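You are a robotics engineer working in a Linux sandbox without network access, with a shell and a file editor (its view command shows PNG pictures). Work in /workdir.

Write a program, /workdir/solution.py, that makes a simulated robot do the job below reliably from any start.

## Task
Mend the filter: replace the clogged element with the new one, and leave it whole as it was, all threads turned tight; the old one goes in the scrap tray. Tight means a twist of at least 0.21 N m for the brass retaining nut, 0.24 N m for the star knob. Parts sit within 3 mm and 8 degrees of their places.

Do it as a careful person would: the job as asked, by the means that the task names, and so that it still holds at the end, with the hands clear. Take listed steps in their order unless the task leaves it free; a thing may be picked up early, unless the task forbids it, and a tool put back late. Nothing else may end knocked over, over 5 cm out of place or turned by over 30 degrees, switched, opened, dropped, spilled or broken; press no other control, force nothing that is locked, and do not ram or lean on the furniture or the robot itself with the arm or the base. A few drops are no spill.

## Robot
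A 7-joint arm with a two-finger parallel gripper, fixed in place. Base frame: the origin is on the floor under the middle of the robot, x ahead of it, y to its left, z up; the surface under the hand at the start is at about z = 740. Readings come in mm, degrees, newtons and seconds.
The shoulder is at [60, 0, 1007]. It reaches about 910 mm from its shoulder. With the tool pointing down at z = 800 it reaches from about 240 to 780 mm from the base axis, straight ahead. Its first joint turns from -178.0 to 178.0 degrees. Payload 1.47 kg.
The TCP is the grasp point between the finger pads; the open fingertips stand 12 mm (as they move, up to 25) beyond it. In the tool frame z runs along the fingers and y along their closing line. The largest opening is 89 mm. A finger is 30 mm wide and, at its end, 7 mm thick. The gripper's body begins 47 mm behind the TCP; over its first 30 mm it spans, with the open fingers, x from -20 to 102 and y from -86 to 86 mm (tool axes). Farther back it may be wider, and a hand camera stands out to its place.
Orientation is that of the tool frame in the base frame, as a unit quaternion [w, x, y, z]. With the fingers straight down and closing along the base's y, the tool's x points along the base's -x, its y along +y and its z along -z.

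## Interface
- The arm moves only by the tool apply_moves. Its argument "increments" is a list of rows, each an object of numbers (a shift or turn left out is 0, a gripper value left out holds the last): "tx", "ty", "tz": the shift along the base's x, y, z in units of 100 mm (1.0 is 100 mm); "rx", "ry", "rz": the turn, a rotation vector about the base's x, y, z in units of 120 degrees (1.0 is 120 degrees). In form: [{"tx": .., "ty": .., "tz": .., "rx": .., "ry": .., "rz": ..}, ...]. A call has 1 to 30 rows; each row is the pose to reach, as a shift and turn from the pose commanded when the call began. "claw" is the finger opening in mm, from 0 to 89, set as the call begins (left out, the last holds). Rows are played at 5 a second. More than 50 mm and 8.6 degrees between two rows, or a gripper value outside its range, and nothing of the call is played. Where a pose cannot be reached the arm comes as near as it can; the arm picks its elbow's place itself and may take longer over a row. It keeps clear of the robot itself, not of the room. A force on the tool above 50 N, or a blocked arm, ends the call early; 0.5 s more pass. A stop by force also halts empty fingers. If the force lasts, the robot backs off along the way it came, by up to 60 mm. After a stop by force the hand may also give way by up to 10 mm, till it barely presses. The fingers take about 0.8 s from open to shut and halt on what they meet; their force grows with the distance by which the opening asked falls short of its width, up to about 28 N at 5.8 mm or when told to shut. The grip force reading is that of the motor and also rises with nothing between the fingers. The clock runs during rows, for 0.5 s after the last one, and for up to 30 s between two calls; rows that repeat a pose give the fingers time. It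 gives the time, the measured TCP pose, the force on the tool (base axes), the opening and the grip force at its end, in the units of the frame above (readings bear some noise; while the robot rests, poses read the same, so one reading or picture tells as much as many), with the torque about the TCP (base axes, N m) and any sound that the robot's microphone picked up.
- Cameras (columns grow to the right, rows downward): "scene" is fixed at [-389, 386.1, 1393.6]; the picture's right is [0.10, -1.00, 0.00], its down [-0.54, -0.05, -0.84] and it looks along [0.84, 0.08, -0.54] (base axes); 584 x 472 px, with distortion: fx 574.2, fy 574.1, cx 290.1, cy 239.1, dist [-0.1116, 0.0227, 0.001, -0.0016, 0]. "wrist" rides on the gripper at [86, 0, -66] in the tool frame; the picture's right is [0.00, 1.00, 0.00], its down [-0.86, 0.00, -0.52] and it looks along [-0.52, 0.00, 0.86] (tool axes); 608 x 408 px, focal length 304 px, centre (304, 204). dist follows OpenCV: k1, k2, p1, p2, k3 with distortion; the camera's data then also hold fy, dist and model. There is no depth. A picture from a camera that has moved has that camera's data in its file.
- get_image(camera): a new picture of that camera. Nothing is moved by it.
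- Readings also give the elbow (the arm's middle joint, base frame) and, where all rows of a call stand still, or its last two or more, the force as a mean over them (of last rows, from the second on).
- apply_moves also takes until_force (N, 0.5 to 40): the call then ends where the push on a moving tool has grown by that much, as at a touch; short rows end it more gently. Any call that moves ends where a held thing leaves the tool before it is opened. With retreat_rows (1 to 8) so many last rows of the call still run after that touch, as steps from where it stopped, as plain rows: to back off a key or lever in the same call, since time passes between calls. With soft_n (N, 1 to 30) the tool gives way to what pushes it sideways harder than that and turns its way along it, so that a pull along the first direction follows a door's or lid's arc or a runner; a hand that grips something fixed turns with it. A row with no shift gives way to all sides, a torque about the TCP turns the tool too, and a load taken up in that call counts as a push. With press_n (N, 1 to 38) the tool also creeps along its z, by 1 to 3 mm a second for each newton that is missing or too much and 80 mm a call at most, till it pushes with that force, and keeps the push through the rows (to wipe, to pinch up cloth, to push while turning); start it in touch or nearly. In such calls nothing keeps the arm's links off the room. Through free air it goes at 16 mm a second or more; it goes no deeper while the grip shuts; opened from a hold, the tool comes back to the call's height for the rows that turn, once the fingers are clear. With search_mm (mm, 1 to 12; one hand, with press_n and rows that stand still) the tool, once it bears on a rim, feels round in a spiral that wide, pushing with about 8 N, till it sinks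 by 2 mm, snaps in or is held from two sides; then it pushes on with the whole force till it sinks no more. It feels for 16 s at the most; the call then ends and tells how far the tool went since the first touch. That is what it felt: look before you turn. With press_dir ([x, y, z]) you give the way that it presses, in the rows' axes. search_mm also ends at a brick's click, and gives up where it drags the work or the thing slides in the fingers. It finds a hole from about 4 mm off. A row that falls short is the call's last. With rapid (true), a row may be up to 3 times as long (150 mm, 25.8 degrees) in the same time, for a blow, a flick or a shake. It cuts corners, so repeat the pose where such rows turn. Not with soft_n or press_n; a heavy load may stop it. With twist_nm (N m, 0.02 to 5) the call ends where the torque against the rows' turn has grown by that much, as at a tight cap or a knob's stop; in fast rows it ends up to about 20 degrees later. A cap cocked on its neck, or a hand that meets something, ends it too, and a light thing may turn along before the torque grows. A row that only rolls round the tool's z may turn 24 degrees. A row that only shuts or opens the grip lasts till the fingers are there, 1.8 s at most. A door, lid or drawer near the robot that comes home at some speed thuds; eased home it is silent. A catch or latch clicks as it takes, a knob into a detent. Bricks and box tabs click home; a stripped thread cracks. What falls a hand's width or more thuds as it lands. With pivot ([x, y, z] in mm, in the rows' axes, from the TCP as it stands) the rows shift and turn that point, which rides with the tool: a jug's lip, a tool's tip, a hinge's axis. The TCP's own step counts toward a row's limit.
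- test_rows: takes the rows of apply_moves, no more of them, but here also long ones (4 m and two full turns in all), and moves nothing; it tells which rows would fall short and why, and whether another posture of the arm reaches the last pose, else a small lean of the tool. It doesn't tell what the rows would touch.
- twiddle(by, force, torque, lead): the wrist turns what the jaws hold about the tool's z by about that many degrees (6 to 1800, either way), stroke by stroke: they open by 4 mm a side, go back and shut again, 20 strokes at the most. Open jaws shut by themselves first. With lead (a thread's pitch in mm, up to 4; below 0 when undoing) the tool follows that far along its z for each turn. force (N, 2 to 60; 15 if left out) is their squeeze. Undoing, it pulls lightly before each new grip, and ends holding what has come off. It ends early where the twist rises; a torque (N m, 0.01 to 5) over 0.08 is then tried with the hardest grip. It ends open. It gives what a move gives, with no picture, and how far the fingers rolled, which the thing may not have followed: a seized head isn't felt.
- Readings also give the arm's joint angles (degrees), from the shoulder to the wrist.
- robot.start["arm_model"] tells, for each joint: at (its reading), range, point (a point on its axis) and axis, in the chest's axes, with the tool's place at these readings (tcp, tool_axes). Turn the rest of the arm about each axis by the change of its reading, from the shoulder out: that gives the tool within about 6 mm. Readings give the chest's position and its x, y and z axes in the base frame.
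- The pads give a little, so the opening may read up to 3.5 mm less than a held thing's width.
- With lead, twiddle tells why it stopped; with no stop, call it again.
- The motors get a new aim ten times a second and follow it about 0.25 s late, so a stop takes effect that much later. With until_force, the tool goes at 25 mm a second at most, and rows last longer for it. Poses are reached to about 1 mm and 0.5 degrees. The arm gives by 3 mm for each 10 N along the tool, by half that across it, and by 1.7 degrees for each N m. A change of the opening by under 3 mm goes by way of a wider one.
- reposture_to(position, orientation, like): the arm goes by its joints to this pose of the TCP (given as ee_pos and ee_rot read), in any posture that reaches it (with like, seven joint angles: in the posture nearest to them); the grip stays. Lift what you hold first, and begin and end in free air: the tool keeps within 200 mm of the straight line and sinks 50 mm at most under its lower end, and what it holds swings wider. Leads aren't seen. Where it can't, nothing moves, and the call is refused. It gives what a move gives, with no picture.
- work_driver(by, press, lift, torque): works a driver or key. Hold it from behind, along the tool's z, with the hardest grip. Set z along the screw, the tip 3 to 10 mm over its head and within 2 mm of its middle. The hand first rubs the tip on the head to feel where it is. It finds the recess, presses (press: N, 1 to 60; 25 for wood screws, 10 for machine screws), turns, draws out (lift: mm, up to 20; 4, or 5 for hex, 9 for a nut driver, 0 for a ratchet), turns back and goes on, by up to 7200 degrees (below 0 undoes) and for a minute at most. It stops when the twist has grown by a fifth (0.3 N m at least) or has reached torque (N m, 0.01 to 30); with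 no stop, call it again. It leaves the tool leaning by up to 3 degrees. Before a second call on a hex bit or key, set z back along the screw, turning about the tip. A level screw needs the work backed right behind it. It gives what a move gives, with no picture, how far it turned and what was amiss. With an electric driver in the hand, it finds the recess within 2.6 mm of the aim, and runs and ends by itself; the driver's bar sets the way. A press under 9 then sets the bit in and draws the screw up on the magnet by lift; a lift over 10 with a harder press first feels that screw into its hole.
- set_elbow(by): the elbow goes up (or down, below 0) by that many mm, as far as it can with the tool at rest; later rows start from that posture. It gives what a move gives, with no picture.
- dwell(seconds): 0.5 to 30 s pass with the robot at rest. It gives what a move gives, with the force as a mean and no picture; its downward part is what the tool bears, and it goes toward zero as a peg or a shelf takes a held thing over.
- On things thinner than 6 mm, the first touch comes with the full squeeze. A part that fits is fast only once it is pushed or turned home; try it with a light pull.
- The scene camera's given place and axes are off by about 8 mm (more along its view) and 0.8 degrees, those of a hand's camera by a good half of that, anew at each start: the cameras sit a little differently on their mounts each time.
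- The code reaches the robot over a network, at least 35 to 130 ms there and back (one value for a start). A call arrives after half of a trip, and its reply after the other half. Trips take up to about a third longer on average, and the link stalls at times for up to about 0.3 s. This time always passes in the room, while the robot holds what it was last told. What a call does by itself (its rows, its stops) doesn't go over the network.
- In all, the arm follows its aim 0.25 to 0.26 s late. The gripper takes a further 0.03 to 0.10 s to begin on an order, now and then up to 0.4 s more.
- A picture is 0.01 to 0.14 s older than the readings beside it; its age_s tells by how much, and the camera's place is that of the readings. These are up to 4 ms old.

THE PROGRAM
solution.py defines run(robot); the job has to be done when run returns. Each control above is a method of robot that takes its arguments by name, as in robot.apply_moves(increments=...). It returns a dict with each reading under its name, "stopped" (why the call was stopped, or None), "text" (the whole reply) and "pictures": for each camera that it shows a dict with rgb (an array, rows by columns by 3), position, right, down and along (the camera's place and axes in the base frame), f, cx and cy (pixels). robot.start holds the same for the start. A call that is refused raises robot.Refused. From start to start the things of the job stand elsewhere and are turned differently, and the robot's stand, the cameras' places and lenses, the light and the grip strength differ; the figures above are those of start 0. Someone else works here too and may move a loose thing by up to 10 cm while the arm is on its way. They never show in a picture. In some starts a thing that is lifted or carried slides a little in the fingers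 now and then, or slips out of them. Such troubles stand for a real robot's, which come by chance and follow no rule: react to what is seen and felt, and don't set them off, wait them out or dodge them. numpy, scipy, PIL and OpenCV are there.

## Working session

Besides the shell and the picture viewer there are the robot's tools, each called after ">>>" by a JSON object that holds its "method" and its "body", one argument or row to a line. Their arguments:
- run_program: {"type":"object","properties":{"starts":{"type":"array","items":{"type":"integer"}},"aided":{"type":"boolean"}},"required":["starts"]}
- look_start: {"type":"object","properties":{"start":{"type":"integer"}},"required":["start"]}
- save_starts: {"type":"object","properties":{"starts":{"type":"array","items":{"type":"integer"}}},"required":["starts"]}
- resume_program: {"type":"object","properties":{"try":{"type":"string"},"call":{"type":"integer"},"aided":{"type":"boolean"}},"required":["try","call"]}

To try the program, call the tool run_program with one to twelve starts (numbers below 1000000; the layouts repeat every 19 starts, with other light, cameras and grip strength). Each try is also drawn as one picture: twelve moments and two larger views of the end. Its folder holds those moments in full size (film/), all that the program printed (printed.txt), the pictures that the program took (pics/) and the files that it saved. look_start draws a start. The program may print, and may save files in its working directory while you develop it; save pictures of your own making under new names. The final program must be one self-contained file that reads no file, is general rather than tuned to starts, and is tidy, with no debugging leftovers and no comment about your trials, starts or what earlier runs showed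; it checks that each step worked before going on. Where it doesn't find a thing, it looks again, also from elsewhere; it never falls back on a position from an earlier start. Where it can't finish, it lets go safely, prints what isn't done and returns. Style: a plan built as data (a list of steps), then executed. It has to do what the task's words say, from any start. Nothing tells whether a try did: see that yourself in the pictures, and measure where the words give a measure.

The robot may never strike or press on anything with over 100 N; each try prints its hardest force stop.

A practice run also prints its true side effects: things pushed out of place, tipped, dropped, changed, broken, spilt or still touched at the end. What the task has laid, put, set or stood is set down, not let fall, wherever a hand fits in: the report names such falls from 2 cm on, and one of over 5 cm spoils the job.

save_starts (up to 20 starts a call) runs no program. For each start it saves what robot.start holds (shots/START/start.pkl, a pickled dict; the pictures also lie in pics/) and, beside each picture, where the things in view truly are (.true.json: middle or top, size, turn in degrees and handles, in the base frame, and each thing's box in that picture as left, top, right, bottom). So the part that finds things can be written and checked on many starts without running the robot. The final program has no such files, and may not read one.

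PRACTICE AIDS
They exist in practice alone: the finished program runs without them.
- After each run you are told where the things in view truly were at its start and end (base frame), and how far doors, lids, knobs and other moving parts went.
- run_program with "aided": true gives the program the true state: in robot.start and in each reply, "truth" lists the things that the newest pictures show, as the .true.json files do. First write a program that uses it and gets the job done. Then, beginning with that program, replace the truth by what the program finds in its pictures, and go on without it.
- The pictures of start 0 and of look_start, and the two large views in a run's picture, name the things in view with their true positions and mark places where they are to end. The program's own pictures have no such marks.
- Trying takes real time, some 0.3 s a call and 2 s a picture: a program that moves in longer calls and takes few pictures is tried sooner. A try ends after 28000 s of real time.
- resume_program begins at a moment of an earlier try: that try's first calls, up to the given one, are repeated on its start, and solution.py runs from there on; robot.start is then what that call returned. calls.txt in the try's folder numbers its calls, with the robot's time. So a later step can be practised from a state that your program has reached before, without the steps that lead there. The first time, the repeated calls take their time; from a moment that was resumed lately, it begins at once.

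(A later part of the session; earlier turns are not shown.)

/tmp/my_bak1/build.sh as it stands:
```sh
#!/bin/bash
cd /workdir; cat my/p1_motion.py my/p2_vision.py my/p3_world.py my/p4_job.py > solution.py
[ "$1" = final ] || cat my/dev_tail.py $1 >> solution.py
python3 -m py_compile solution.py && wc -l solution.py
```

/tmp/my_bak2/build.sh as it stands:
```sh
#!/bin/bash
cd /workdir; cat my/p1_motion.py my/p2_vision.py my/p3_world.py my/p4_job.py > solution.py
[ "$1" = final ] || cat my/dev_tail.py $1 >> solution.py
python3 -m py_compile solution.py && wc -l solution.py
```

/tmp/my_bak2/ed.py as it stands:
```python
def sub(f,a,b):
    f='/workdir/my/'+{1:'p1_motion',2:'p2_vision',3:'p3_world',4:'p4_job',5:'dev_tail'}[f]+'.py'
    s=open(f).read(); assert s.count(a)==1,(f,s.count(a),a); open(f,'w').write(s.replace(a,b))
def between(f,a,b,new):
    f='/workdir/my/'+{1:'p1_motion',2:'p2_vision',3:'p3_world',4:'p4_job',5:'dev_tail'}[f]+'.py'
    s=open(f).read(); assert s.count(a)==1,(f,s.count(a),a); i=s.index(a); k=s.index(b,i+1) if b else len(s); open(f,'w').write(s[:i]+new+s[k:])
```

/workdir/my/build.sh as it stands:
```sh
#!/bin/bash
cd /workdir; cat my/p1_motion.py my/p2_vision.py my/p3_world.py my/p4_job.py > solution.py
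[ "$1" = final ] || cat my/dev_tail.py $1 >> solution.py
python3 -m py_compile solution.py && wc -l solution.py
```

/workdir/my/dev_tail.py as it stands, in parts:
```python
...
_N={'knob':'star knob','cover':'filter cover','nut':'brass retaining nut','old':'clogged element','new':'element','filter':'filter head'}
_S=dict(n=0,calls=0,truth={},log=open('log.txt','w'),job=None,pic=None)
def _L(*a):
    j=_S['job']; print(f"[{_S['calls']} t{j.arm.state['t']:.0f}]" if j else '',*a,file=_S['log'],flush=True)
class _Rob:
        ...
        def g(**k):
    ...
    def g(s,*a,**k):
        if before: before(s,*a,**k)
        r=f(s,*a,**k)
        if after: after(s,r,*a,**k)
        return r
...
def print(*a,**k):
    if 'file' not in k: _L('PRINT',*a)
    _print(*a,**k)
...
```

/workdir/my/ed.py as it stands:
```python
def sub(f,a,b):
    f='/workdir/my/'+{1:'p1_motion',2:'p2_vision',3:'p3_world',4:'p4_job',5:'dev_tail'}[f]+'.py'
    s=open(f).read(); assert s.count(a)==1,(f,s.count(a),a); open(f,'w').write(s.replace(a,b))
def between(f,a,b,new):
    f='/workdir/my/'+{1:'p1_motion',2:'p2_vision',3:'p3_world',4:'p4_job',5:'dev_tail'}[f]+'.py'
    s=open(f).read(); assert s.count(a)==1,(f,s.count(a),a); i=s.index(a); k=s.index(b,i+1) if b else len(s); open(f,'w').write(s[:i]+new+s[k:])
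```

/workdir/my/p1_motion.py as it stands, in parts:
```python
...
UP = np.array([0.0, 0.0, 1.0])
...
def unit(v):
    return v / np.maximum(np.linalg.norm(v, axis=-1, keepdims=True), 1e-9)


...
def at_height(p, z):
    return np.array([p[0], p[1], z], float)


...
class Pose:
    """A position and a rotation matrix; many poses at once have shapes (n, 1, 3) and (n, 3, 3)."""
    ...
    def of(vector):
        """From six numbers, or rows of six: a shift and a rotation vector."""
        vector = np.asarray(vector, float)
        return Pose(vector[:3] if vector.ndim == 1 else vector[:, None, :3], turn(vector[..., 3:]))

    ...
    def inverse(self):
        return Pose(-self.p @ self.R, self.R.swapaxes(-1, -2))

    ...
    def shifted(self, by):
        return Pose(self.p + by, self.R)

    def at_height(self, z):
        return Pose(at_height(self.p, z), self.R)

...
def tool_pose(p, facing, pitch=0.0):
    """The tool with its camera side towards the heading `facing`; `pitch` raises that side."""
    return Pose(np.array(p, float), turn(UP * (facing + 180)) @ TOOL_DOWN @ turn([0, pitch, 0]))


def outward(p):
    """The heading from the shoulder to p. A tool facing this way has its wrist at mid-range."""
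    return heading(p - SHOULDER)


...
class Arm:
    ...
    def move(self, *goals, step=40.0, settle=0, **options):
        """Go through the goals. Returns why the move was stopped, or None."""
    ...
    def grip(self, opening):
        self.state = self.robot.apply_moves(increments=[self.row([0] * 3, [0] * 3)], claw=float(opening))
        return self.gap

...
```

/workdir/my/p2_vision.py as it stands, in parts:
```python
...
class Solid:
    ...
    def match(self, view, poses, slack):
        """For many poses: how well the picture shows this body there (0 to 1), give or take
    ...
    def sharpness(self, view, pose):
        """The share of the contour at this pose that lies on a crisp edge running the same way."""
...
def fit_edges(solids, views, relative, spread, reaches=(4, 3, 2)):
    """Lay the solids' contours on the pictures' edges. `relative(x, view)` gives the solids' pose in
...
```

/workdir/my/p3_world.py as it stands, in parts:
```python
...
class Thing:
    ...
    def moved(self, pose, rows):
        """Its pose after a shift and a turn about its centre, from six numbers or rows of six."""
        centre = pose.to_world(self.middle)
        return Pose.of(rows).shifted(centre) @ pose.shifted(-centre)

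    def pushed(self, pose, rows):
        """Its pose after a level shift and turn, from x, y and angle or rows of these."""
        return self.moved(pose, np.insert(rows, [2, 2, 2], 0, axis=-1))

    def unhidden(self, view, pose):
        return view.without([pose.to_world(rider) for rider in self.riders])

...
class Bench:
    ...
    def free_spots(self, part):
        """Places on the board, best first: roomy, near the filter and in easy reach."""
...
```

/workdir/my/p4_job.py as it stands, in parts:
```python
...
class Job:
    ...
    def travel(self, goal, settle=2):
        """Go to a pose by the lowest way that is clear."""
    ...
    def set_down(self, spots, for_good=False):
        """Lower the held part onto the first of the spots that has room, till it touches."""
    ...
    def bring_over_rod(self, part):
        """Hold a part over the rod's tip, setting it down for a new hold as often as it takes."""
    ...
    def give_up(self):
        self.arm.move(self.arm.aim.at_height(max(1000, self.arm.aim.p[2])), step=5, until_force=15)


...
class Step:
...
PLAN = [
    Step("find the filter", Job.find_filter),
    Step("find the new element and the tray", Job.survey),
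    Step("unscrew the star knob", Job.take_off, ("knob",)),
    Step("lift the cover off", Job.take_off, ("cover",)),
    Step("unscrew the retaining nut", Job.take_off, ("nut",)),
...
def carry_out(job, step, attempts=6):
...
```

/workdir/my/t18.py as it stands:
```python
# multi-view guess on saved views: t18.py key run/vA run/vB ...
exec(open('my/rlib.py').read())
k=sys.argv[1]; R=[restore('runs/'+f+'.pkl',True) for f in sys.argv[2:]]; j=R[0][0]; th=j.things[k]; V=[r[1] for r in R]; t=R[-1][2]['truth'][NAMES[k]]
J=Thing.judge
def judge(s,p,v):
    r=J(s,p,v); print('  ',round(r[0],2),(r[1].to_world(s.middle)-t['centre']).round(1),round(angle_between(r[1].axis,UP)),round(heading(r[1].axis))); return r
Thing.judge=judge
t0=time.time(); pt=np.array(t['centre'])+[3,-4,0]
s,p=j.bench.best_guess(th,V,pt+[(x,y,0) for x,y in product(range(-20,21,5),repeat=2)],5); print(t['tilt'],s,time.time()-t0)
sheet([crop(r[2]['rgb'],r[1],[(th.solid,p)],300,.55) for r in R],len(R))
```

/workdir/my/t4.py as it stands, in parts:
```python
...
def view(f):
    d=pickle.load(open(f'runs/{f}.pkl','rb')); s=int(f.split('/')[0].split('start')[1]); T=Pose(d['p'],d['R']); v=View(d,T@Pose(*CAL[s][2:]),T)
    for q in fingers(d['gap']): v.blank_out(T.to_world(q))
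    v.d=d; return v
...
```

```bash
cd /workdir; cat > /tmp/e.py <<'EOF'
exec(open('/workdir/my/ed.py').read())
between(3,'        views = [self.unhidden(view, pose) for view in views]','        return np.prod','''        def adjusted(x):
            return self.pushed(pose @ Pose.of([0, 0, 0, 0, 0, x[3]]), x[:3])

        views = [self.unhidden(view, pose) for view in views]
        x, _ = fit_edges([self.solid], views, lambda x, view: view.camera.inverse() @ adjusted(x), (2, 2, 4, 4))
        fitted = adjusted(x)
        scores = [self.solid.match(view, self.moved(fitted, np.zeros((1, 6))), 0.5)[0]
                  * self.solid.sharpness(view, fitted) for view in views]
''')
EOF
python3 /tmp/e.py; python3 my/t18.py knob 016_start7/v095 016_start7/v096
cat > my/x_drop.py <<'EOF'

# ---- practice only: drop parts on purpose
_R=np.random.default_rng(); _D=dict(drop=False)
def _stress(j,name):
    p=j.parts[name]
    j.bring_over_rod(p)
    t=_S['truth'].get(_N[name]); _L('OVER ROD',name,t and t['tilt'])
    if not _D['drop']:
        j.set_down(j.bench.free_spots(p)); return
    _D['drop']=False
    spots=j.bench.free_spots(p); spot=spots[_R.integers(min(12,len(spots)))]; a=j.arm.aim
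    s=_R.uniform(.25,.9); g=tool_pose(a.p+s*at_height(spot-a.p,0)-UP*0,outward(spot)); j.travel(g)
    j.arm.move(g.shifted(unit(at_height(spot-a.p,0))*_R.uniform(5,40)),step=25,claw=float(p.width+12)); j.arm.grip(0); _L('DROPPED',name)
    j.move(settle=1)
def _arm(j,name): _D['drop']=True
def run(robot):
    np.set_printoptions(legacy='1.25',suppress=True)
    j=Job(_Rob(robot)); res=[]
    for st in PLAN[:5]: 
        if not carry_out(j,st): return
    lost=set()
    for name in _ORDER:
        if name in lost: continue
        _D['drop']=True; t0=j.arm.state['t']; ok=carry_out(j,Step('stress '+name,_stress,(name,))); res.append((name,ok,round(j.arm.state['t']-t0)))
        if not ok: lost.add(name); j.parts[name].pose=None; j.give_up()
    print(res)
_ORDER=['knob','nut','cover','new','knob','nut','knob','nut']
EOF
my/build.sh my/x_drop.py
```

```text
   0.41 [-2.   0.4 -2.2] 0 0
   0.57 [-0.2 -0.4  0.2] 40 145
   0.37 [2.5 0.4 3.3] 90 167
   0.17 [ 0.6 -1.7 -2.2] 180 3
   0.53 [-0.4  0.2  1.6] 62 164
   0.48 [-0.6  0.3  1.5] 63 165
   0.52 [-0.5  0.9  3.3] 68 167
   0.49 [-3.4  0.8  0.3] 128 -26
40 0.5749844587634382 6.4212493896484375
1619 solution.py
```

>>> {"method": "run_program", "body": {
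  "starts": [1,5,9],
  "aided": true
}}

```text
start 1: the program ran to its end; ended at 2582 s after 1649 calls; force stops 0; side effects: none; picture: runs/017_start1/film.png
truly, at the start (base frame, mm): element middle [502.0, 439.0, 786.0], turned 24.0 degrees; filter cover middle [440.0, 200.0, 835.0], turned -90.0 degrees; star knob middle [440.0, 200.0, 891.0], turned -90.0 degrees; scrap tray top [535.0, 5.0, 762.0], turned -90.0 degrees; filter head middle [440.0, 200.0, 829.0], turned -90.0 degrees; filter kit board middle [460.0, 200.0, 749.0], turned -90.0 degrees; knurled collet nut middle [540.0, 580.0, 752.0], turned 90.0 degrees
truly, at the end (base frame, mm): element middle [570.0, 150.0, 786.0], turned 9.0 degrees; filter cover middle [570.0, 300.0, 803.0], turned -90.0 degrees; brass retaining nut middle [375.0, 325.0, 766.0], turned 152.0 degrees; star knob middle [337.0, 325.0, 769.0], turned -76.0 degrees; clogged element middle [439.0, 200.0, 824.0], turned -90.0 degrees; scrap tray top [535.0, 5.0, 762.0], turned -90.0 degrees; filter head middle [439.0, 200.0, 829.0], turned -90.0 degrees; filter kit board middle [460.0, 200.0, 749.0], turned -90.0 degrees; knurled collet nut middle [606.0, 580.0, 752.0], turned 90.0 degrees; scrap tray middle [535.0, 5.0, 773.0], turned -90.0 degrees
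stress knob: the star knob slipped out of the fingers
stress knob: the fingers do not get round the star knob
stress knob: the fingers do not get round the star knob
stress knob: the fingers do not get round the star knob
stress knob: the fingers do not get round the star knob
stress knob: the fingers do not get round the star knob
stress nut: the retaining nut slipped out of the fingers
stress cover: the cover slipped out of the fingers
stress new: the new element does not get in line with the fingers
stress new: the new element does not get in line with the fingers
stress new: the new element does not get in line with the fingers
stress new: the new element does not get in line with the fingers
stress new: the new element does not get in line with the fingers
stress new: the new element does not get in line with the fingers
stress nut: the fingers do not get round the retaining nut
stress nut: the fingers do not get round the retaining nut
stress nut: the fingers do not get round the retaining nut
stress nut: the fingers do not get round the retaining nut
stress nut: the fingers do not get round the retaining nut
stress nut: the fingers do not get round the retaining nut
[('knob', False, 869), ('nut', True, 80), ('cover', True, 85), ('new', False, 920), ('nut', False, 252)]

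start 5: the program ran to its end; ended at 2175 s after 1367 calls; force stops 0; side effects: fl bowl was dropped, not set down; fl retainer was dropped, not set down; picture: runs/017_start5/film.png
truly, at the start (base frame, mm): element middle [475.0, 264.0, 786.0], turned -49.0 degrees; filter cover middle [440.0, 100.0, 835.0], turned -90.0 degrees; star knob middle [440.0, 100.0, 891.0], turned -90.0 degrees; scrap tray top [535.0, -95.0, 762.0], turned -90.0 degrees; scrap tray middle [535.0, -95.0, 773.0], turned -90.0 degrees
truly, at the end (base frame, mm): element middle [484.0, 250.0, 786.0], turned -19.0 degrees; filter cover middle [371.0, -99.0, 803.0], turned 127.0 degrees; brass retaining nut middle [373.0, 225.0, 766.0], turned 64.0 degrees; star knob middle [407.0, 158.0, 781.0], turned 38.0 degrees; clogged element middle [439.0, 100.0, 824.0], turned -90.0 degrees; scrap tray top [535.0, -95.0, 762.0], turned -90.0 degrees; filter head middle [439.0, 100.0, 829.0], turned -90.0 degrees; filter kit board middle [460.0, 100.0, 749.0], turned -90.0 degrees; knurled collet nut middle [540.0, 480.0, 752.0], turned 90.0 degrees; knurled collet nut middle [606.0, 480.0, 752.0], turned 90.0 degrees; scrap tray middle [535.0, -95.0, 773.0], turned -90.0 degrees; white banded end mill middle [559.0, 549.0, 781.0], turned -90.0 degrees; filter leaflet middle [740.0, 103.0, 873.0], turned -88.0 degrees; knurled collet nut middle [672.0, 480.0, 752.0], turned 90.0 degrees; yellow banded spot drill middle [607.0, 549.0, 781.0], turned -90.0 degrees; yellow collet middle [559.0, 601.0, 760.0], turned -90.0 degrees
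stress knob: the star knob slipped out of the fingers
stress nut: the retaining nut slipped out of the fingers
stress cover: the cover slipped out of the fingers
stress new: the new element does not get in line with the fingers
stress new: the new element does not get in line with the fingers
stress new: the new element does not get in line with the fingers
stress new: the new element does not get in line with the fingers
stress new: the new element does not get in line with the fingers
stress new: the new element does not get in line with the fingers
stress knob: the star knob slipped out of the fingers
stress knob: the star knob lies where the hand cannot get at it
stress knob: the star knob lies where the hand cannot get at it
stress knob: the star knob lies where the hand cannot get at it
stress knob: the star knob lies where the hand cannot get at it
stress knob: the star knob lies where the hand cannot get at it
stress nut: the retaining nut slipped out of the fingers
stress nut: the retaining nut slipped out of the fingers
[('knob', True, 79), ('nut', True, 76), ('cover', True, 135), ('new', False, 927), ('knob', False, 351), ('nut', True, 147), ('nut', True, 85)]

start 9: the program ran to its end; ended at 3196 s after 1742 calls; force stops 0; side effects: fl knob is still touched; fl bowl was dropped, not set down; fl retainer was dropped, not set down; picture: runs/017_start9/film.png
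truly, at the start (base frame, mm): element middle [253.0, 735.0, 786.0], turned -61.0 degrees; filter cover middle [276.0, 488.0, 835.0], turned -45.0 degrees; star knob middle [276.0, 488.0, 891.0], turned -45.0 degrees; scrap tray top [481.0, 417.0, 762.0], turned -45.0 degrees; scrap tray middle [481.0, 417.0, 773.0], turned -45.0 degrees
truly, at the end (base frame, mm): element middle [373.0, 265.0, 786.0], turned -61.0 degrees; filter cover middle [104.0, 561.0, 803.0], turned -147.0 degrees; brass retaining nut middle [236.0, 307.0, 748.0], turned 99.0 degrees; clogged element middle [275.0, 488.0, 824.0], turned -45.0 degrees; scrap tray top [481.0, 417.0, 762.0], turned -45.0 degrees; filter head middle [275.0, 487.0, 829.0], turned -45.0 degrees; filter kit board middle [290.0, 502.0, 749.0], turned -45.0 degrees; scrap tray middle [481.0, 417.0, 773.0], turned -45.0 degrees
unscrew the retaining nut: the retaining nut slipped out of the fingers
stress knob: the star knob slipped out of the fingers
stress knob: the star knob slipped out of the fingers
stress knob: the star knob is nowhere to be seen
stress knob: the star knob is nowhere to be seen
stress knob: the star knob is nowhere to be seen
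stress knob: the star knob is nowhere to be seen
stress nut: the retaining nut slipped out of the fingers
stress cover: the cover slipped out of the fingers
stress cover: the fingers do not get round the cover
stress new: the new element does not get in line with the fingers
stress new: the new element does not get in line with the fingers
stress new: the new element does not get in line with the fingers
stress new: the new element does not get in line with the fingers
stress new: the new element does not get in line with the fingers
stress new: the new element does not get in line with the fingers
stress nut: the retaining nut slipped out of the fingers
stress nut: the retaining nut slipped out of the fingers
stress nut: the retaining nut slipped out of the fingers
stress nut: the fingers do not get round the retaining nut
stress nut: the fingers do not get round the retaining nut
stress nut: the fingers do not get round the retaining nut
stress nut: the fingers do not get round the retaining nut
stress nut: the fingers do not get round the retaining nut
[('knob', False, 994), ('nut', True, 81), ('cover', True, 196), ('new', False, 936), ('nut', True, 146), ('nut', False, 434)]
```

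```bash
cd /workdir; cat > my/st.sh <<'EOF'
#!/bin/bash
# st.sh run n [lines]: the n-th stress step, compact
awk -v n=$2 '/STEP/{ if($0~/stress/)k++ } k==n' /workdir/runs/$1/log.txt | grep -v "recognise filter True" | sed "s/array//; s/  */ /g; s/stopped in row \([0-9]*\): the force on the tool changed.*/TOUCH r\1/; s/joints allow.*//; s/CALL apply_moves//; s/recognise/rec/; s/'until_force'/uf/; s/(filter.*//; s/was ((\(.*\)) now/\1 ->/; s/ t[0-9]*\]/]/" | cut -c1-${4:-200} | head -${3:-40}
EOF
chmod +x my/st.sh; my/st.sh 017_start1 1 42; echo; my/st.sh 017_start1 5 22
```

```text
[208] ==== STEP stress knob
[209] grasp knob [373.2 350.2 785.4] wrist 0 lean 0
[211] v29 rec knob True (0.75, 0) err [ 0.3 0.5 -0.1] tilt 0.2/0 [-150.3 -67. 0. ] 
[211] grasp knob [373.3 350.5 785.4] wrist 0 lean 0
[214] v30 rec knob True (0.75, 0) err [-0.1 0.3 -0.1] tilt 0.2/0 [-150. -67.3 0. ] 
[218] v31 inspect knob 0.96 [-0.6, -0.1, 27.7]), 0.0 -> [-0.9 0. 27.7] 0.1 err [-0.1 -0.5 -0.8] tilt 0.3/2 gap 34.5
[220] OVER ROD knob 2
[223] DROPPED knob
[224] PRINT stress knob: the star knob slipped out of the fingers
[228] v33 guess1 knob 0.78 [(0.67, 0), (0.69, 40), (0.27, 90), (0.78, 180), (0.03, 0)] err [ 0.1 0.5 -0.1] tilt 180.0/180 [-230. -121. 12.]
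[235] v36 guess3 knob 0.76 [(0.4, 0), (0.34, 40), (0.25, 90), (0.76, 180)] err [-0.5 -0. -0.1] tilt 180.0/180 [-230. -122. 12.]
[236] grasp knob [306.4 430.1 785.6] wrist 60 lean 120
[238] v37 rec knob True (0.75, 180) err [-0.3 -0.1 -0.1] tilt 180.0/180 [-229.5 -121.6 23. ] 
[238] grasp knob [306.6 430.2 785.6] wrist 61 lean 120
[241] v38 rec knob True (0.66, 180) err [-0.4 -0. -0.1] tilt 180.0/180 [-229.6 -121.8 23. ] 
[243] rest [-125. -90. 0.] 60 90
[245] v39 inspect knob 0.51 [ 1.7, -0. , 13.4]), 120.0 -> [13.9 0.9 0.9] 126.8 err [15.6 -4.3 3.6] tilt 96.9/90 gap 34.5
[245] rest [-125. -90. 0.] 60 90
[247]  {uf: 3} [350.9, 325.5, 786.8] F [0.4, -0.2, 1.1] T -0.01 gap 34.5 | TOUCH r5
[250] v40 rec knob False (0.27, 90) err [19.1 1.3 -0.6] tilt 90.0/90 [-122.7 -78.7 17. ] 
[251] v41 guess1 knob 0.6 [(0.6, 0), (0.42, 40), (0.26, 90), (0.2, 180), (0.0, 0)] err [-78.2 -38.5 -24.1] tilt 0.0/90 [ -85. -187. -6.]
[259] v44 guess3 knob 0.13 [(0.13, 0), (0.08, 40), (0.13, 90), (0.13, 180), (0.15, 13), (0.0, 18), (0.17, 109), (0.13, 161)] err [-102.3 -68.7 -24.1] tilt 0.0/90 [ -55. -211. -6.]
[261] v45 guess1 knob 0.65 [(0.54, 0), (0.65, 40), (0.35, 90), (0.34, 180), (0.07, 0)] err [ 0.2 2.8 -3.6] tilt 40.0/90 [-126. -109. 14.]
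[267] v48 guess3 knob 0.55 [(0.33, 0), (0.37, 40), (0.55, 90), (0.16, 180), (0.41, 33), (0.41, 35), (0.53, 91), (0.45, 114)] err [-7.5 1.9 -0.6] tilt 90.0/90 [-126. -117. 17.]
[268] grasp knob [342.3 322.3 788.1] wrist -120 lean 45
[271] v49 rec knob True (0.46, 90) err [-7.2 1.6 -0.6] tilt 90.0/90 [-128. -127.5 17. ] 
[271] grasp knob [342.8 320.9 787.5] wrist -117 lean 40
[274] v50 rec knob False (0.35, 90) err [-7.2 1.6 -0.6] tilt 90.0/90 [-128. -127.5 17. ] 
[276] v51 rec knob True (0.56, 90) err [-7.8 1.8 -0.6] tilt 90.0/90 [-127.8 -128.2 17. ] 
[276] grasp knob [342.4 321.6 787.5] wrist -119 lean 40
[278] v52 rec knob True (0.56, 90) err [-7.4 1.7 -0.6] tilt 90.0/90 [-127.7 -127.8 17. ] 
[278] grasp knob [342.7 321.8 787.5] wrist -120 lean 40
[281] v53 rec knob False (0.29, 90) err [-7.4 1.7 -0.6] tilt 90.0/90 [-127.7 -127.8 17. ] 
[283] v54 rec knob True (0.5, 90) err [-7.3 1.8 -0.6] tilt 90.0/90 [-127.6 -127.8 17. ] 
[283] grasp knob [342.4 322. 788.1] wrist -120 lean 45
[285] v55 rec knob True (0.45, 90) err [-7.8 1.8 -0.6] tilt 90.0/90 [-127. -128.3 17. ] 
[285] grasp knob [341.6 323.2 788.5] wrist 57 lean -50
[285] grasp knob [341.6 323.2 788.5] wrist 57 lean -50
[288] v56 rec knob True (0.53, 90) err [-9.1 2.4 -0.6] tilt 90.0/90 [-128.1 -129.6 17. ] 
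[288] grasp knob [340.1 323. 788.5] wrist 60 lean -50
[291] v57 rec knob True (0.44, 90) err [-12.3 4.4 -0.6] tilt 90.0/90 [-135.9 -129.8 17. ] 
[293] v58 rec knob False (0.25, 90) err [-12.3 4.4 -0.6] tilt 90.0/90 [-135.9 -129.8 17. ] 

[1444] ==== STEP stress nut
[1445] grasp nut [373.4 324.9 785.9] wrist -4 lean 0
[1447] v388 rec nut True (0.79, 0) err [ 0.1 -0. -0.1] tilt 0.0/0 [-124.7 -67. 0. ] 
[1447] grasp nut [373.1 325. 785.9] wrist 5 lean 0
[1449]  {uf: 5} [373.7, 325.0, 802.9] F [0.2, 0.2, -0.4] T 0.01 gap 48.4 | TOUCH r8
[1451] v389 rec nut True (0.8, 0) err [ 0.3 -0. -0.1] tilt 0.0/0 [-124.7 -66.9 0. ] 
[1451] grasp nut [373.3 325. 785.9] wrist 5 lean 0
[1453] v390 rec nut True (0.81, 0) err [ 0.3 0. -0.1] tilt 0.0/0 [-124.7 -66.9 0. ] 
[1453] grasp nut [373.3 325. 785.9] wrist -5 lean 0
[1455]  {uf: 5} [372.3, 324.9, 803.9] F [0.3, -0.4, 1.8] T -0.02 gap 48.9 | TOUCH r8
[1457] v391 rec nut True (0.79, 0) err [ 0.2 0.2 -0.1] tilt 0.0/0 [-124.9 -66. 0. ] 
[1457] grasp nut [374.2 325.2 785.9] wrist 5 lean 0
[1459] v392 rec nut True (0.82, 0) err [ 0.5 0.2 -0.1] tilt 0.0/0 [-124.9 -65.6 0. ] 
[1459] grasp nut [374.6 325.2 785.9] wrist 2 lean 0
[1461]  {uf: 5} [375.6, 325.7, 804.1] F [-0.1, -0.1, 1.2] T -0.03 gap 48.3 | TOUCH r8
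[1463] v393 rec nut True (0.82, 0) err [-0.2 -0. -0.1] tilt 0.0/0 [-124.7 -65.4 0. ] 
[1463] grasp nut [374.8 325. 785.9] wrist -2 lean 0
[1465] v394 rec nut True (0.82, 0) err [ 0.1 0. -0.1] tilt 0.0/0 [-124.8 -65. 0. ] 
[1465] grasp nut [375.2 325. 785.9] wrist -4 lean 0
[1467]  {uf: 5} [374.9, 325.7, 803.9] F [0.5, 0.5, 0.9] T 0.01 gap 48.3 | TOUCH r7
[1469] v395 rec nut True (0.82, 0) err [ 0. 0.1 -0.1] tilt 0.0/0 [-124.8 -65.1 0. ] 
[1469] grasp nut [375. 325.1 785.9] wrist -5 lean 0
```

```bash
cd /workdir && ls && wc -l my/p*.py && cat my/build.sh && cat my/p1_motion.py
```

```text
__pycache__
my
pics
runs
shots
solution.py
start0
  307 my/p1_motion.py
  216 my/p2_vision.py
  352 my/p3_world.py
  638 my/p4_job.py
 1513 total
#!/bin/bash
cd /workdir; cat my/p1_motion.py my/p2_vision.py my/p3_world.py my/p4_job.py > solution.py
[ "$1" = final ] || cat my/dev_tail.py $1 >> solution.py
python3 -m py_compile solution.py && wc -l solution.py
"""Change the element of the coolant filter.

All lengths are in mm and all angles in degrees, in the robot's base frame unless said otherwise.
"""
from contextlib import suppress
from copy import copy
from dataclasses import dataclass
from itertools import chain, islice, product

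import cv2
import numpy as np
from scipy.spatial.transform import Rotation

# ---------------------------------------------------------------------------------------------
# Geometry
# ---------------------------------------------------------------------------------------------

UP = np.array([0.0, 0.0, 1.0])
TOOL_DOWN = np.diag([-1.0, 1.0, -1.0])
SHOULDER = np.array([60.0, 0.0, 1007.0])


class Trouble(Exception):
    """A step could not be done."""


def unit(v):
    return v / np.maximum(np.linalg.norm(v, axis=-1, keepdims=True), 1e-9)


def turn(vector):
    """The rotation matrix of a rotation vector."""
    return Rotation.from_rotvec(np.array(vector, float), degrees=True).as_matrix()


def turn_vector(matrix):
    return Rotation.from_matrix(matrix).as_rotvec(degrees=True)


def swing(a, b):
    """The shortest rotation, as a vector, that takes direction a to direction b."""
    cross = np.cross(a, b)
    return unit(cross) * np.degrees(np.arctan2(np.linalg.norm(cross), a @ b))


def angle_between(a, b):
    return np.degrees(np.arccos(np.clip(a @ b, -1, 1)))


def heading(v):
    return np.degrees(np.arctan2(v[1], v[0]))


def direction(angle):
    return np.array([np.cos(np.radians(angle)), np.sin(np.radians(angle)), 0.0])


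def wrap(angle):
    return (angle + 180) % 360 - 180


def at_height(p, z):
    return np.array([p[0], p[1], z], float)


def level_distance(a, b):
    return np.hypot(a[0] - b[0], a[1] - b[1])


@dataclass
class Pose:
    """A position and a rotation matrix; many poses at once have shapes (n, 1, 3) and (n, 3, 3)."""
    p: np.ndarray
    R: np.ndarray

    @staticmethod
    def of(vector):
        """From six numbers, or rows of six: a shift and a rotation vector."""
        vector = np.asarray(vector, float)
        return Pose(vector[:3] if vector.ndim == 1 else vector[:, None, :3], turn(vector[..., 3:]))

    def __getitem__(self, i):
        return Pose(self.p[i, 0] if np.isscalar(i) else self.p[i], self.R[i])

    def __matmul__(self, other):
        return Pose(self.to_world(np.array(other.p, ndmin=self.R.ndim - 1)), self.R @ other.R)

    def inverse(self):
        return Pose(-self.p @ self.R, self.R.swapaxes(-1, -2))

    def to_world(self, points):
        return points @ self.R.swapaxes(-1, -2) + self.p

    def to_local(self, points):
        return (points - self.p) @ self.R

    def shifted(self, by):
        return Pose(self.p + by, self.R)

    def at_height(self, z):
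        return Pose(at_height(self.p, z), self.R)

    def backed(self, by):
        return self.shifted(-by * self.axis)

    @property
    def axis(self):
        return self.R[..., 2]


def tool_pose(p, facing, pitch=0.0):
    """The tool with its camera side towards the heading `facing`; `pitch` raises that side."""
    return Pose(np.array(p, float), turn(UP * (facing + 180)) @ TOOL_DOWN @ turn([0, pitch, 0]))


def outward(p):
    """The heading from the shoulder to p. A tool facing this way has its wrist at mid-range."""
    return heading(p - SHOULDER)


def attitude(pose, wrist=0.0):
    """A tool's orientation as (facing, lean about x, lean about y), with the facing unwrapped
    to the value that puts the last joint nearest to `wrist`."""
    lean = swing(-UP, pose.axis)
    middle = outward(pose.p) - wrist
    facing = middle + wrap(heading(turn(-lean) @ pose.R[:, 0]) - middle)
    return np.array([facing, lean[0], lean[1]])


def wrist_angle(pose):
    return outward(pose.p) - attitude(pose)[0]


def wrist_centre(pose):
    flange = pose.p - 247 * pose.axis
    away = flange - SHOULDER - 150 * UP
    return flange - 76 * unit(away - (away @ pose.axis) * pose.axis)


def stretch(pose):
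    return np.linalg.norm(wrist_centre(pose) - SHOULDER)


def within_reach(pose):
    return 250 < stretch(pose) < 628 and abs(wrist_angle(pose)) < 125


def fingertip(gap):
    """How far the fingertips stand beyond the TCP."""
    return 25 - 13 * (gap / 89) ** 2.2


def fingertips(gap):
    """The two ends of the fingertips' edge, midway between the fingers."""
    return np.array([(x, 0, fingertip(gap)) for x in (-15, 15)])


def finger_hulls(gap):
    tip = fingertip(gap) + 1
    return [np.array([(x, side * (gap / 2 + y), z) for x in (-15.5, 15.5)
                      for y, z in ((-0.5, tip), (8, tip), (-0.5, tip - 60), (26, tip - 60))]) for side in (-1, 1)]


def hand_spheres(gaps):
    """Spheres (x, y, z, radius) in the tool's frame that stand for the hand at these openings."""
    spheres = [(x, side * (gap / 2 + y), fingertip(gap) - back, radius) for gap in gaps for side in (-1, 1)
               for x in (-15, 0, 15) for y, back, radius in ((0, 0, 0), (7, 0, 0), (0, 12, 0), (7, 12, 1), (7, 26, 5))]
    spheres += [(0, side * (max(gaps) * share + y), z, 16) for side in (-1, 1)
                for share, y, z in ((0.5, 12, -25), (0.3, 44, -52))]
    spheres += [(x, y, -62, 15) for x in (-15, 15) for y in (-28, 0, 28)]
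    spheres += [(-44, 0, -76, 21), (-44, 0, -106, 21), (55, 0, -75, 16), (88, 0, -64, 20)]
    return np.array(spheres + [(0, 0, z, 47) for z in (-100, -140, -180, -240)], float)


def forearm_spheres(pose):
    """Spheres in the base frame along the forearm, with the elbow up."""
    wrist = wrist_centre(pose)
    span, inward = stretch(pose), unit(SHOULDER - wrist)
    along = np.clip((351 ** 2 - 298 ** 2 + span ** 2) / (2 * span), -350, 350)
    to_elbow = along * inward + np.sqrt(351 ** 2 - along ** 2) * unit(UP - inward[2] * inward)
    return np.array([[*(wrist + s * to_elbow), 62] for s in (0, 0.15, 0.3, 0.5)])


# ---------------------------------------------------------------------------------------------
# The arm
# ---------------------------------------------------------------------------------------------

class Arm:
    """Moves to absolute poses. Rows count from the commanded pose, so that is kept in `aim`."""

    def __init__(self, robot):
        self.robot = robot
        self.state = robot.start
        self.reset_aim()

    @property
    def pose(self):
        w, x, y, z = self.state["ee_rot"]
        return Pose(np.array(self.state["ee_pos"], float), Rotation.from_quat([x, y, z, w]).as_matrix())

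    @property
    def gap(self):
        return self.state["finger_gap"]

    @property
    def force(self):
        return np.array(self.state.get("mean force", self.state["ft_force"]), float)

    @property
    def twist(self):
        return self.state["wrist_torque"][2]

    def rows(self, poses):
        return [self.row(q.p - self.aim.p, turn_vector(q.R @ self.aim.R.T)) for q in poses]

    @staticmethod
    def row(shift, rotation):
        values = np.concatenate([np.asarray(shift) / 100, np.asarray(rotation) / 120])
        return dict(zip(("tx", "ty", "tz", "rx", "ry", "rz"), map(float, values)))

    def path(self, goals, step):
        """Poses, one a row, along straight legs through the goals; each leg eases in and out."""
        p, a = self.aim.p, attitude(self.aim, self.state["joint angles"][6])
        poses = []
        for goal in goals:
            b = attitude(goal)
            angle = np.hypot(b[0] - a[0], np.linalg.norm(b[1:] - a[1:]))
            size = max(np.linalg.norm(goal.p - p) / step, angle / 7.5)
            n = int(np.ceil(size)) + (2 if size > 1 and step > 10 else 0)
            i = np.arange(n) + 0.5
            pace = np.minimum(1, np.minimum(i, n - i) / 2) if step > 10 else np.ones(n)
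            for s in np.cumsum(pace) / max(pace.sum(), 1e-9):
                facing, *lean = a + s * (b - a)
                poses.append(Pose(p + s * (goal.p - p), turn([*lean, 0]) @ tool_pose(p, facing).R))
            p, a = goal.p, b
        return poses

    def move(self, *goals, step=40.0, settle=0, **options):
        """Go through the goals. Returns why the move was stopped, or None."""
        poses = self.path(goals, step)
        poses += [poses[-1] if poses else self.aim] * max(settle, 0 if poses else 1)
        while poses:
            n = 1
            while n < min(30, len(poses)) and np.linalg.norm(turn_vector(poses[n].R @ self.aim.R.T)) < 165:
                n += 1
            batch, poses = poses[:n], poses[n:]
            self.state = self.robot.apply_moves(increments=self.rows(batch), **options)
            if self.state["stopped"]:
                self.recover_aim([self.aim] + batch)
                return self.state["stopped"]
            self.aim = batch[-1]
        if "press_n" in options:
            self.reset_aim()
        elif settle >= 2:
            self.correct_aim()
        return None

    def reset_aim(self):
        self.aim, self.aim_samples = self.pose, 1

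    def recover_aim(self, poses):
        """After a stop the aim lies on the rows' line if the reply says so, else at the tool."""
        here = self.pose
        if "row's line" not in self.state["stopped"]:
            self.reset_aim()
            return
        marks = []
        for a, b in zip(poses, poses[1:]):
            leg = b.p - a.p
            s = np.clip((here.p - a.p) @ leg / max(leg @ leg, 1e-9), 0, 1)
            marks.append(Pose(a.p + s * leg, turn(s * turn_vector(b.R @ a.R.T)) @ a.R))
        self.aim = min(marks, key=lambda q: np.linalg.norm(q.p - here.p)
                       + np.linalg.norm(turn_vector(q.R @ here.R.T)))

    def correct_aim(self):
        """At rest in free air the tool scatters about the commanded pose: average that in."""
        here = self.pose
        if np.linalg.norm(self.force[:2]) > 2.5:
            return
        self.aim_samples = min(self.aim_samples + 1, 6)
        gain = 1.0 if np.linalg.norm(here.p - self.aim.p) > 5 else 1 / self.aim_samples
        self.aim = Pose(self.aim.p + gain * (here.p - self.aim.p),
                        turn(gain * turn_vector(here.R @ self.aim.R.T)) @ self.aim.R)

    def grip(self, opening):
        self.state = self.robot.apply_moves(increments=[self.row([0] * 3, [0] * 3)], claw=float(opening))
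        return self.gap

    def roll(self, angle, rise=0.0, pace=22.0, **options):
        """Turn about the tool's own axis, anticlockwise from above, by `pace` degrees a row."""
        n = int(np.ceil(abs(angle) / pace))
        vector = -self.aim.axis * angle
        self.state = self.robot.apply_moves(
            increments=[self.row(UP * rise * s, vector * s) for s in np.arange(1, n + 1) / n], **options)
        if self.state["stopped"] or "press_n" in options:
            self.reset_aim()
        else:
            self.aim = Pose(self.aim.p + UP * rise, turn(vector) @ self.aim.R)
        return self.state["stopped"]

    def straighten(self, pose):
        """Go by the joints to a pose in free air, in the posture with the elbow on top."""
        x, y, z, w = Rotation.from_matrix(pose.R).as_quat()
        like = [outward(pose.p), 0, 0, 95, 0, 85, wrist_angle(pose)]
        self.state = self.robot.reposture_to(position=pose.p.tolist(), orientation=[w, x, y, z],
                                             like=[float(angle) for angle in like])
        self.reset_aim()
```

```bash
cd /workdir && cat my/p2_vision.py
```

```text
# ---------------------------------------------------------------------------------------------
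# Pictures, and fitting solids to them
# ---------------------------------------------------------------------------------------------

def ramp(x, zero, one):
    return np.clip((x - zero) / (one - zero), 0, 1)


def camera_pose(picture):
    axes = np.array([picture["right"], picture["down"], picture["along"]], float).T
    return Pose(np.array(picture["position"], float), Rotation.from_matrix(axes).as_matrix())


def lookup(image, pixels):
    """Interpolated values of an image at an array of pixels."""
    flat = np.clip(pixels, -10, 5000).astype(np.float32).reshape(-1, pixels.shape[-2], 2)
    values = cv2.remap(image, flat, None, cv2.INTER_LINEAR)
    return values.reshape(pixels.shape[:-1] + image.shape[2:])


class View:
    """A picture with its camera's pose. Colours are judged against the wood that it shows."""

    def __init__(self, picture, camera, tool=None):
        self.camera, self.tool = camera, tool
        self.focal = np.array([picture["f"], picture.get("fy", picture["f"])])
        self.centre = np.array([picture["cx"], picture["cy"]])
        self.distortion = picture.get("dist", (0, 0))[:2]
        r, g, b = cv2.split(np.log(cv2.GaussianBlur(picture["rgb"].astype(np.float32), (0, 0), 0.7) + 10))
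        light, warm, green = (r + g + b) / 3, r - b, g - r
        wood = (light > np.median(light) - 0.2) & (abs(warm - 0.48) < 0.25) & (abs(green + 0.17) < 0.13)
        if wood.mean() < 0.01:
            wood = light >= np.median(light)
        light, warm, green = (x - np.median(x[wood]) for x in (light, warm, green))
        self.tone = np.dstack([light, 1.5 * warm, 1.5 * green])
        cool = ramp(warm, -0.12, -0.24)
        neutral = cool * ramp(green, 0.33, 0.24)
        glare = ramp(light, 0.12, 0.25) * ramp(warm + 2 * green, 0.05, 0.18)
        self.colours = {
            "wood": ramp(abs(warm), 0.28, 0.16) * ramp(abs(green), 0.2, 0.12),
            "grey": neutral * ramp(light, 0.15, -0.15),
            "paper": neutral * ramp(light, -0.45, -0.2),
            "cool": cool,
            "teal": ramp(green + 0.38 * warm, 0.035, 0.09) * ramp(green, 0.08, 0.16),
            "yellow": np.maximum(ramp(warm, 0.15, 0.32) * ramp(green, -0.4, -0.28), glare),
            "red": ramp(green, -0.3, -0.45),
            "dark": ramp(light, -0.5, -0.9) * ramp(warm, 0.5, 0.35) * ramp(abs(green + 0.12), 0.45, 0.34),
        }
        self.clear = np.zeros_like(light)
        self.clear[3:-3, 3:-3] = 1

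    def pixels(self, points):
        """Project points given in the camera's frame."""
        flat = points[..., :2] / np.maximum(points[..., 2:], 1)
        k1, k2 = self.distortion
        if k1:
            r2 = np.minimum((flat ** 2).sum(-1, keepdims=True), 1)
            flat = flat * (1 + k1 * r2 + k2 * r2 ** 2)
        return flat * self.focal + self.centre

    def without(self, bodies):
        """This view, less what is hidden by the convex bodies with these corners."""
        view = copy(self)
        view.clear = self.clear.copy()
        for points in bodies:
            corners = self.pixels(self.camera.to_local(points)).round().astype(np.int32)
            cv2.fillConvexPoly(view.clear, cv2.convexHull(corners), 0)
        return view

    def colour(self, names):
        return np.max([self.colours[name] for name in set(names)], axis=0)

    def share(self, names, points):
        """For each row of points: the share that is in sight and has one of these colours."""
        return lookup(self.colour(names) * self.clear, self.pixels(self.camera.to_local(points))).mean(-1)

    def contrast(self, own, pixels, across):
        """How strong an edge of a thing with the colour map `own` is at the pixels."""
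        a, b = pixels - across, pixels + across
        step = np.linalg.norm(lookup(self.tone, a) - lookup(self.tone, b), axis=-1)
        return step * np.maximum(lookup(own, a), lookup(own, b))


def circle(radius, n=40, lobes=0.0):
    angle = np.arange(n) * 2 * np.pi / n
    return (radius - lobes * (1 + np.cos(5 * angle)) / 2)[:, None] * np.c_[np.cos(angle), np.sin(angle)]


def rectangle(length, width, n=12):
    corners = np.array([[1, -1], [1, 1], [-1, 1], [-1, -1], [1, -1]]) * [length / 2, width / 2]
    return np.concatenate([np.linspace(a, b, n, endpoint=False) for a, b in zip(corners, corners[1:])])


class Solid:
    """A nearly convex body as sample points on its faces and edges.

    `profile` lists, from foot to top, the scale of the outline, its height and the colour of the
    band that starts there. `rings` are further visible circles: radius, height, and the way that
    they face (1 up, -1 down, 0 outward). Only those edges count that have one of its colours,
    or else the `backdrop`, on one side.
    """

    def __init__(self, outline, profile, rings=(), backdrop=None):
        levels, bands = [], []
        for (s0, z0, colour), (s1, z1, _) in zip(profile, profile[1:]):
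            n = max(1, round(abs(z1 - z0) / 12))
            levels += list(np.linspace((s0, z0), (s1, z1), n, endpoint=False))
            bands += [colour] * n
        grid = np.array([np.c_[outline * s, np.full(len(outline), z)] for s, z in levels + [profile[-1][:2]]])
        around = np.roll(grid, -1, 1) - grid
        middles = grid + around / 2
        areas = np.cross((around[1:] + around[:-1]) / 2, np.diff(middles, axis=0))
        self.faces, self.areas = ((middles[1:] + middles[:-1]) / 2).reshape(-1, 3), areas.reshape(-1, 3)
        self.colours = np.repeat(bands, len(outline))
        self.border = [backdrop] if backdrop else bands
        edges = [(middles[1:-1], around[1:-1], areas[:-1], areas[1:]),
                 ((grid[1:] + grid[:-1]) / 2, np.diff(grid, axis=0), np.roll(areas, 1, 1), areas)]
        edges = np.concatenate([np.stack(e, -2).reshape(-1, 4, 3) for e in edges])
        edges = edges[np.linalg.norm(unit(edges[:, 2]) - unit(edges[:, 3]), axis=1) > 0.01]
        for radius, z, way in rings:
            n = int(np.clip(2 * radius, 16, 40))
            ring = np.c_[circle(radius, n), np.full(n, z)]
            along = np.cross(UP, ring) * 2 * np.pi / n
            normal = np.tile(way * UP, (n, 1)) if way else ring * [1, 1, 0]
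            edges = np.concatenate([edges, np.stack([ring, along, normal, 0 * ring], 1)])
        self.points, self.along, self.left, self.right = edges.swapaxes(0, 1)

    def contour(self, view, relative):
        """For poses in the camera's frame: the visible edges' numbers, pixels, normals and lengths."""
        eye = relative.inverse().p
        left, right = (eye @ n.T > (self.points * n).sum(1) for n in (self.left, self.right))
        seen = (left != right).reshape(eye.shape[:-2] + (-1,))
        which = np.argsort(~seen, axis=-1, kind="stable")[..., :seen.sum(-1).max()]
        pixels = view.pixels(relative.to_world(self.points[which]))
        along = view.pixels(relative.to_world(self.points[which] + 0.1 * self.along[which])) - pixels
        lengths = 10 * np.linalg.norm(along, axis=-1) * np.take_along_axis(seen, which, -1)
        return which, pixels, unit(along[..., ::-1] * [1, -1]), lengths

    def match(self, view, poses, slack):
        """For many poses: how well the picture shows this body there (0 to 1), give or take
        `slack`. A body that is mostly out of sight matches badly."""
        relative = view.camera.inverse() @ poses
        _, pixels, normals, lengths = self.contour(view, relative)
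        width = np.maximum(1.2, (1 + slack) * view.focal[0] / np.linalg.norm(relative.p, axis=-1, keepdims=True))
        contrast = view.contrast(view.colour(self.border), pixels, normals * width)
        lengths = lengths * lookup(view.clear, pixels)
        edge = (lengths * np.tanh(contrast / 0.45)).sum(1) / (lengths.sum(1) + 5)
        pixels = view.pixels(relative.to_world(self.faces))
        areas = np.maximum(relative.inverse().p[:, 0] @ self.areas.T - (self.faces * self.areas).sum(1), 0)
        open_areas = areas * lookup(view.clear, pixels)
        fill = 1.0
        for colour in set(self.colours):
            band = open_areas * (self.colours == colour)
            right = (band * lookup(view.colours[colour], pixels)).sum(1) / (band.sum(1) + 1e-6)
            fill *= (0.05 + 0.95 * right) ** (band.sum(1) / (open_areas.sum(1) + 1e-6))
        return edge * fill * ramp(open_areas.sum(1) / (areas.sum(1) + 1e-6), 0, 0.5)

    def sharpness(self, view, pose):
        """The share of the contour at this pose that lies on a crisp edge running the same way."""
        _, pixels, normals, lengths = self.contour(view, view.camera.inverse() @ pose)
        if len(pixels) == 0:
            return 0.0
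        own, offsets = view.colour(self.border), np.arange(-3, 3.1, 0.5)
        across = view.contrast(own, pixels[:, None] + offsets[:, None] * normals[:, None], normals[:, None])
        along = view.contrast(own, pixels, normals[:, ::-1] * [1, -1])
        on, beside = across[:, abs(offsets) < 0.6].max(1), across[:, abs(offsets) > 1.4].mean(1)
        lengths = lengths * lookup(view.clear, pixels)
        return lengths @ (ramp(on / (beside + 0.03), 1, 2) * ramp(on / (along + 0.02), 1, 3)) / (lengths.sum() + 5)


def climb(score, seeds, spread, rounds=5, keep=10, brood=25):
    """Random search for the best row of numbers, starting from the best seeds. `score` takes rows
    and a coarseness that falls from 1 as the search narrows. Returns that row and its score."""
    random = np.random.default_rng(0)
    rows = np.array(seeds, float)
    for i in range(rounds + 1):
        coarseness = 0.65 ** i
        values = np.concatenate([score(rows[k:k + 400], coarseness) for k in range(0, len(rows), 400)])
        best = rows[np.argsort(-values)[:keep]]
        young = np.repeat(best, brood, 0)
        rows = np.concatenate([best, young + random.normal(size=young.shape) * spread * coarseness])
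    return best[0], values.max()


def fit_edges(solids, views, relative, spread, reaches=(4, 3, 2)):
    """Lay the solids' contours on the pictures' edges. `relative(x, view)` gives the solids' pose in
    a camera's frame; x is expected within `spread` of zero. Returns x and the share that fits."""
    x, spread = np.zeros(len(spread)), np.array(spread, float)
    for reach in reaches:
        offsets = np.arange(-reach, reach + 0.01, 0.2)
        marks = []
        for view in views:
            for solid in solids:
                which, pixels, normals, lengths = solid.contour(view, relative(x, view))
                if len(which) == 0:
                    continue
                lines = pixels[:, None] + offsets[:, None] * normals[:, None]
                contrast = view.contrast(view.colour(solid.border), lines, normals[:, None])
                peak = (contrast * (1 - 0.3 * (offsets / reach) ** 2)).argmax(1)
                weight = np.minimum(lengths / 4, 1) * lookup(view.clear, lines).min(1)
                trust = ramp(contrast.max(1), 0.04, 0.3) * (abs(offsets[peak]) < reach - 0.1)
                marks.append((view, solid.points[which], lines[np.arange(len(peak)), peak], normals, weight, trust))

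        def misses(y):
            return np.concatenate([((view.pixels(relative(y, view).to_world(points)) - edge) * normals).sum(1)
                                   for view, points, edge, normals, _, _ in marks])

        weight, trust = (np.concatenate([mark[i] for mark in marks]) for i in (4, 5))
        for _ in range(4):
            miss = misses(x)
            slopes = np.array([misses(x + 0.01 * step) - miss for step in np.diag(spread)]).T / 0.01
            w = weight * trust / (1 + (miss / (0.3 * reach)) ** 2)
            x -= spread * np.linalg.solve(slopes.T * w @ slopes + np.eye(len(x)), slopes.T * w @ miss + x / spread)
    return x, (weight * (trust > 0.1) * (abs(misses(x)) < 1.2)).sum() / (weight.sum() + 1e-6)
```

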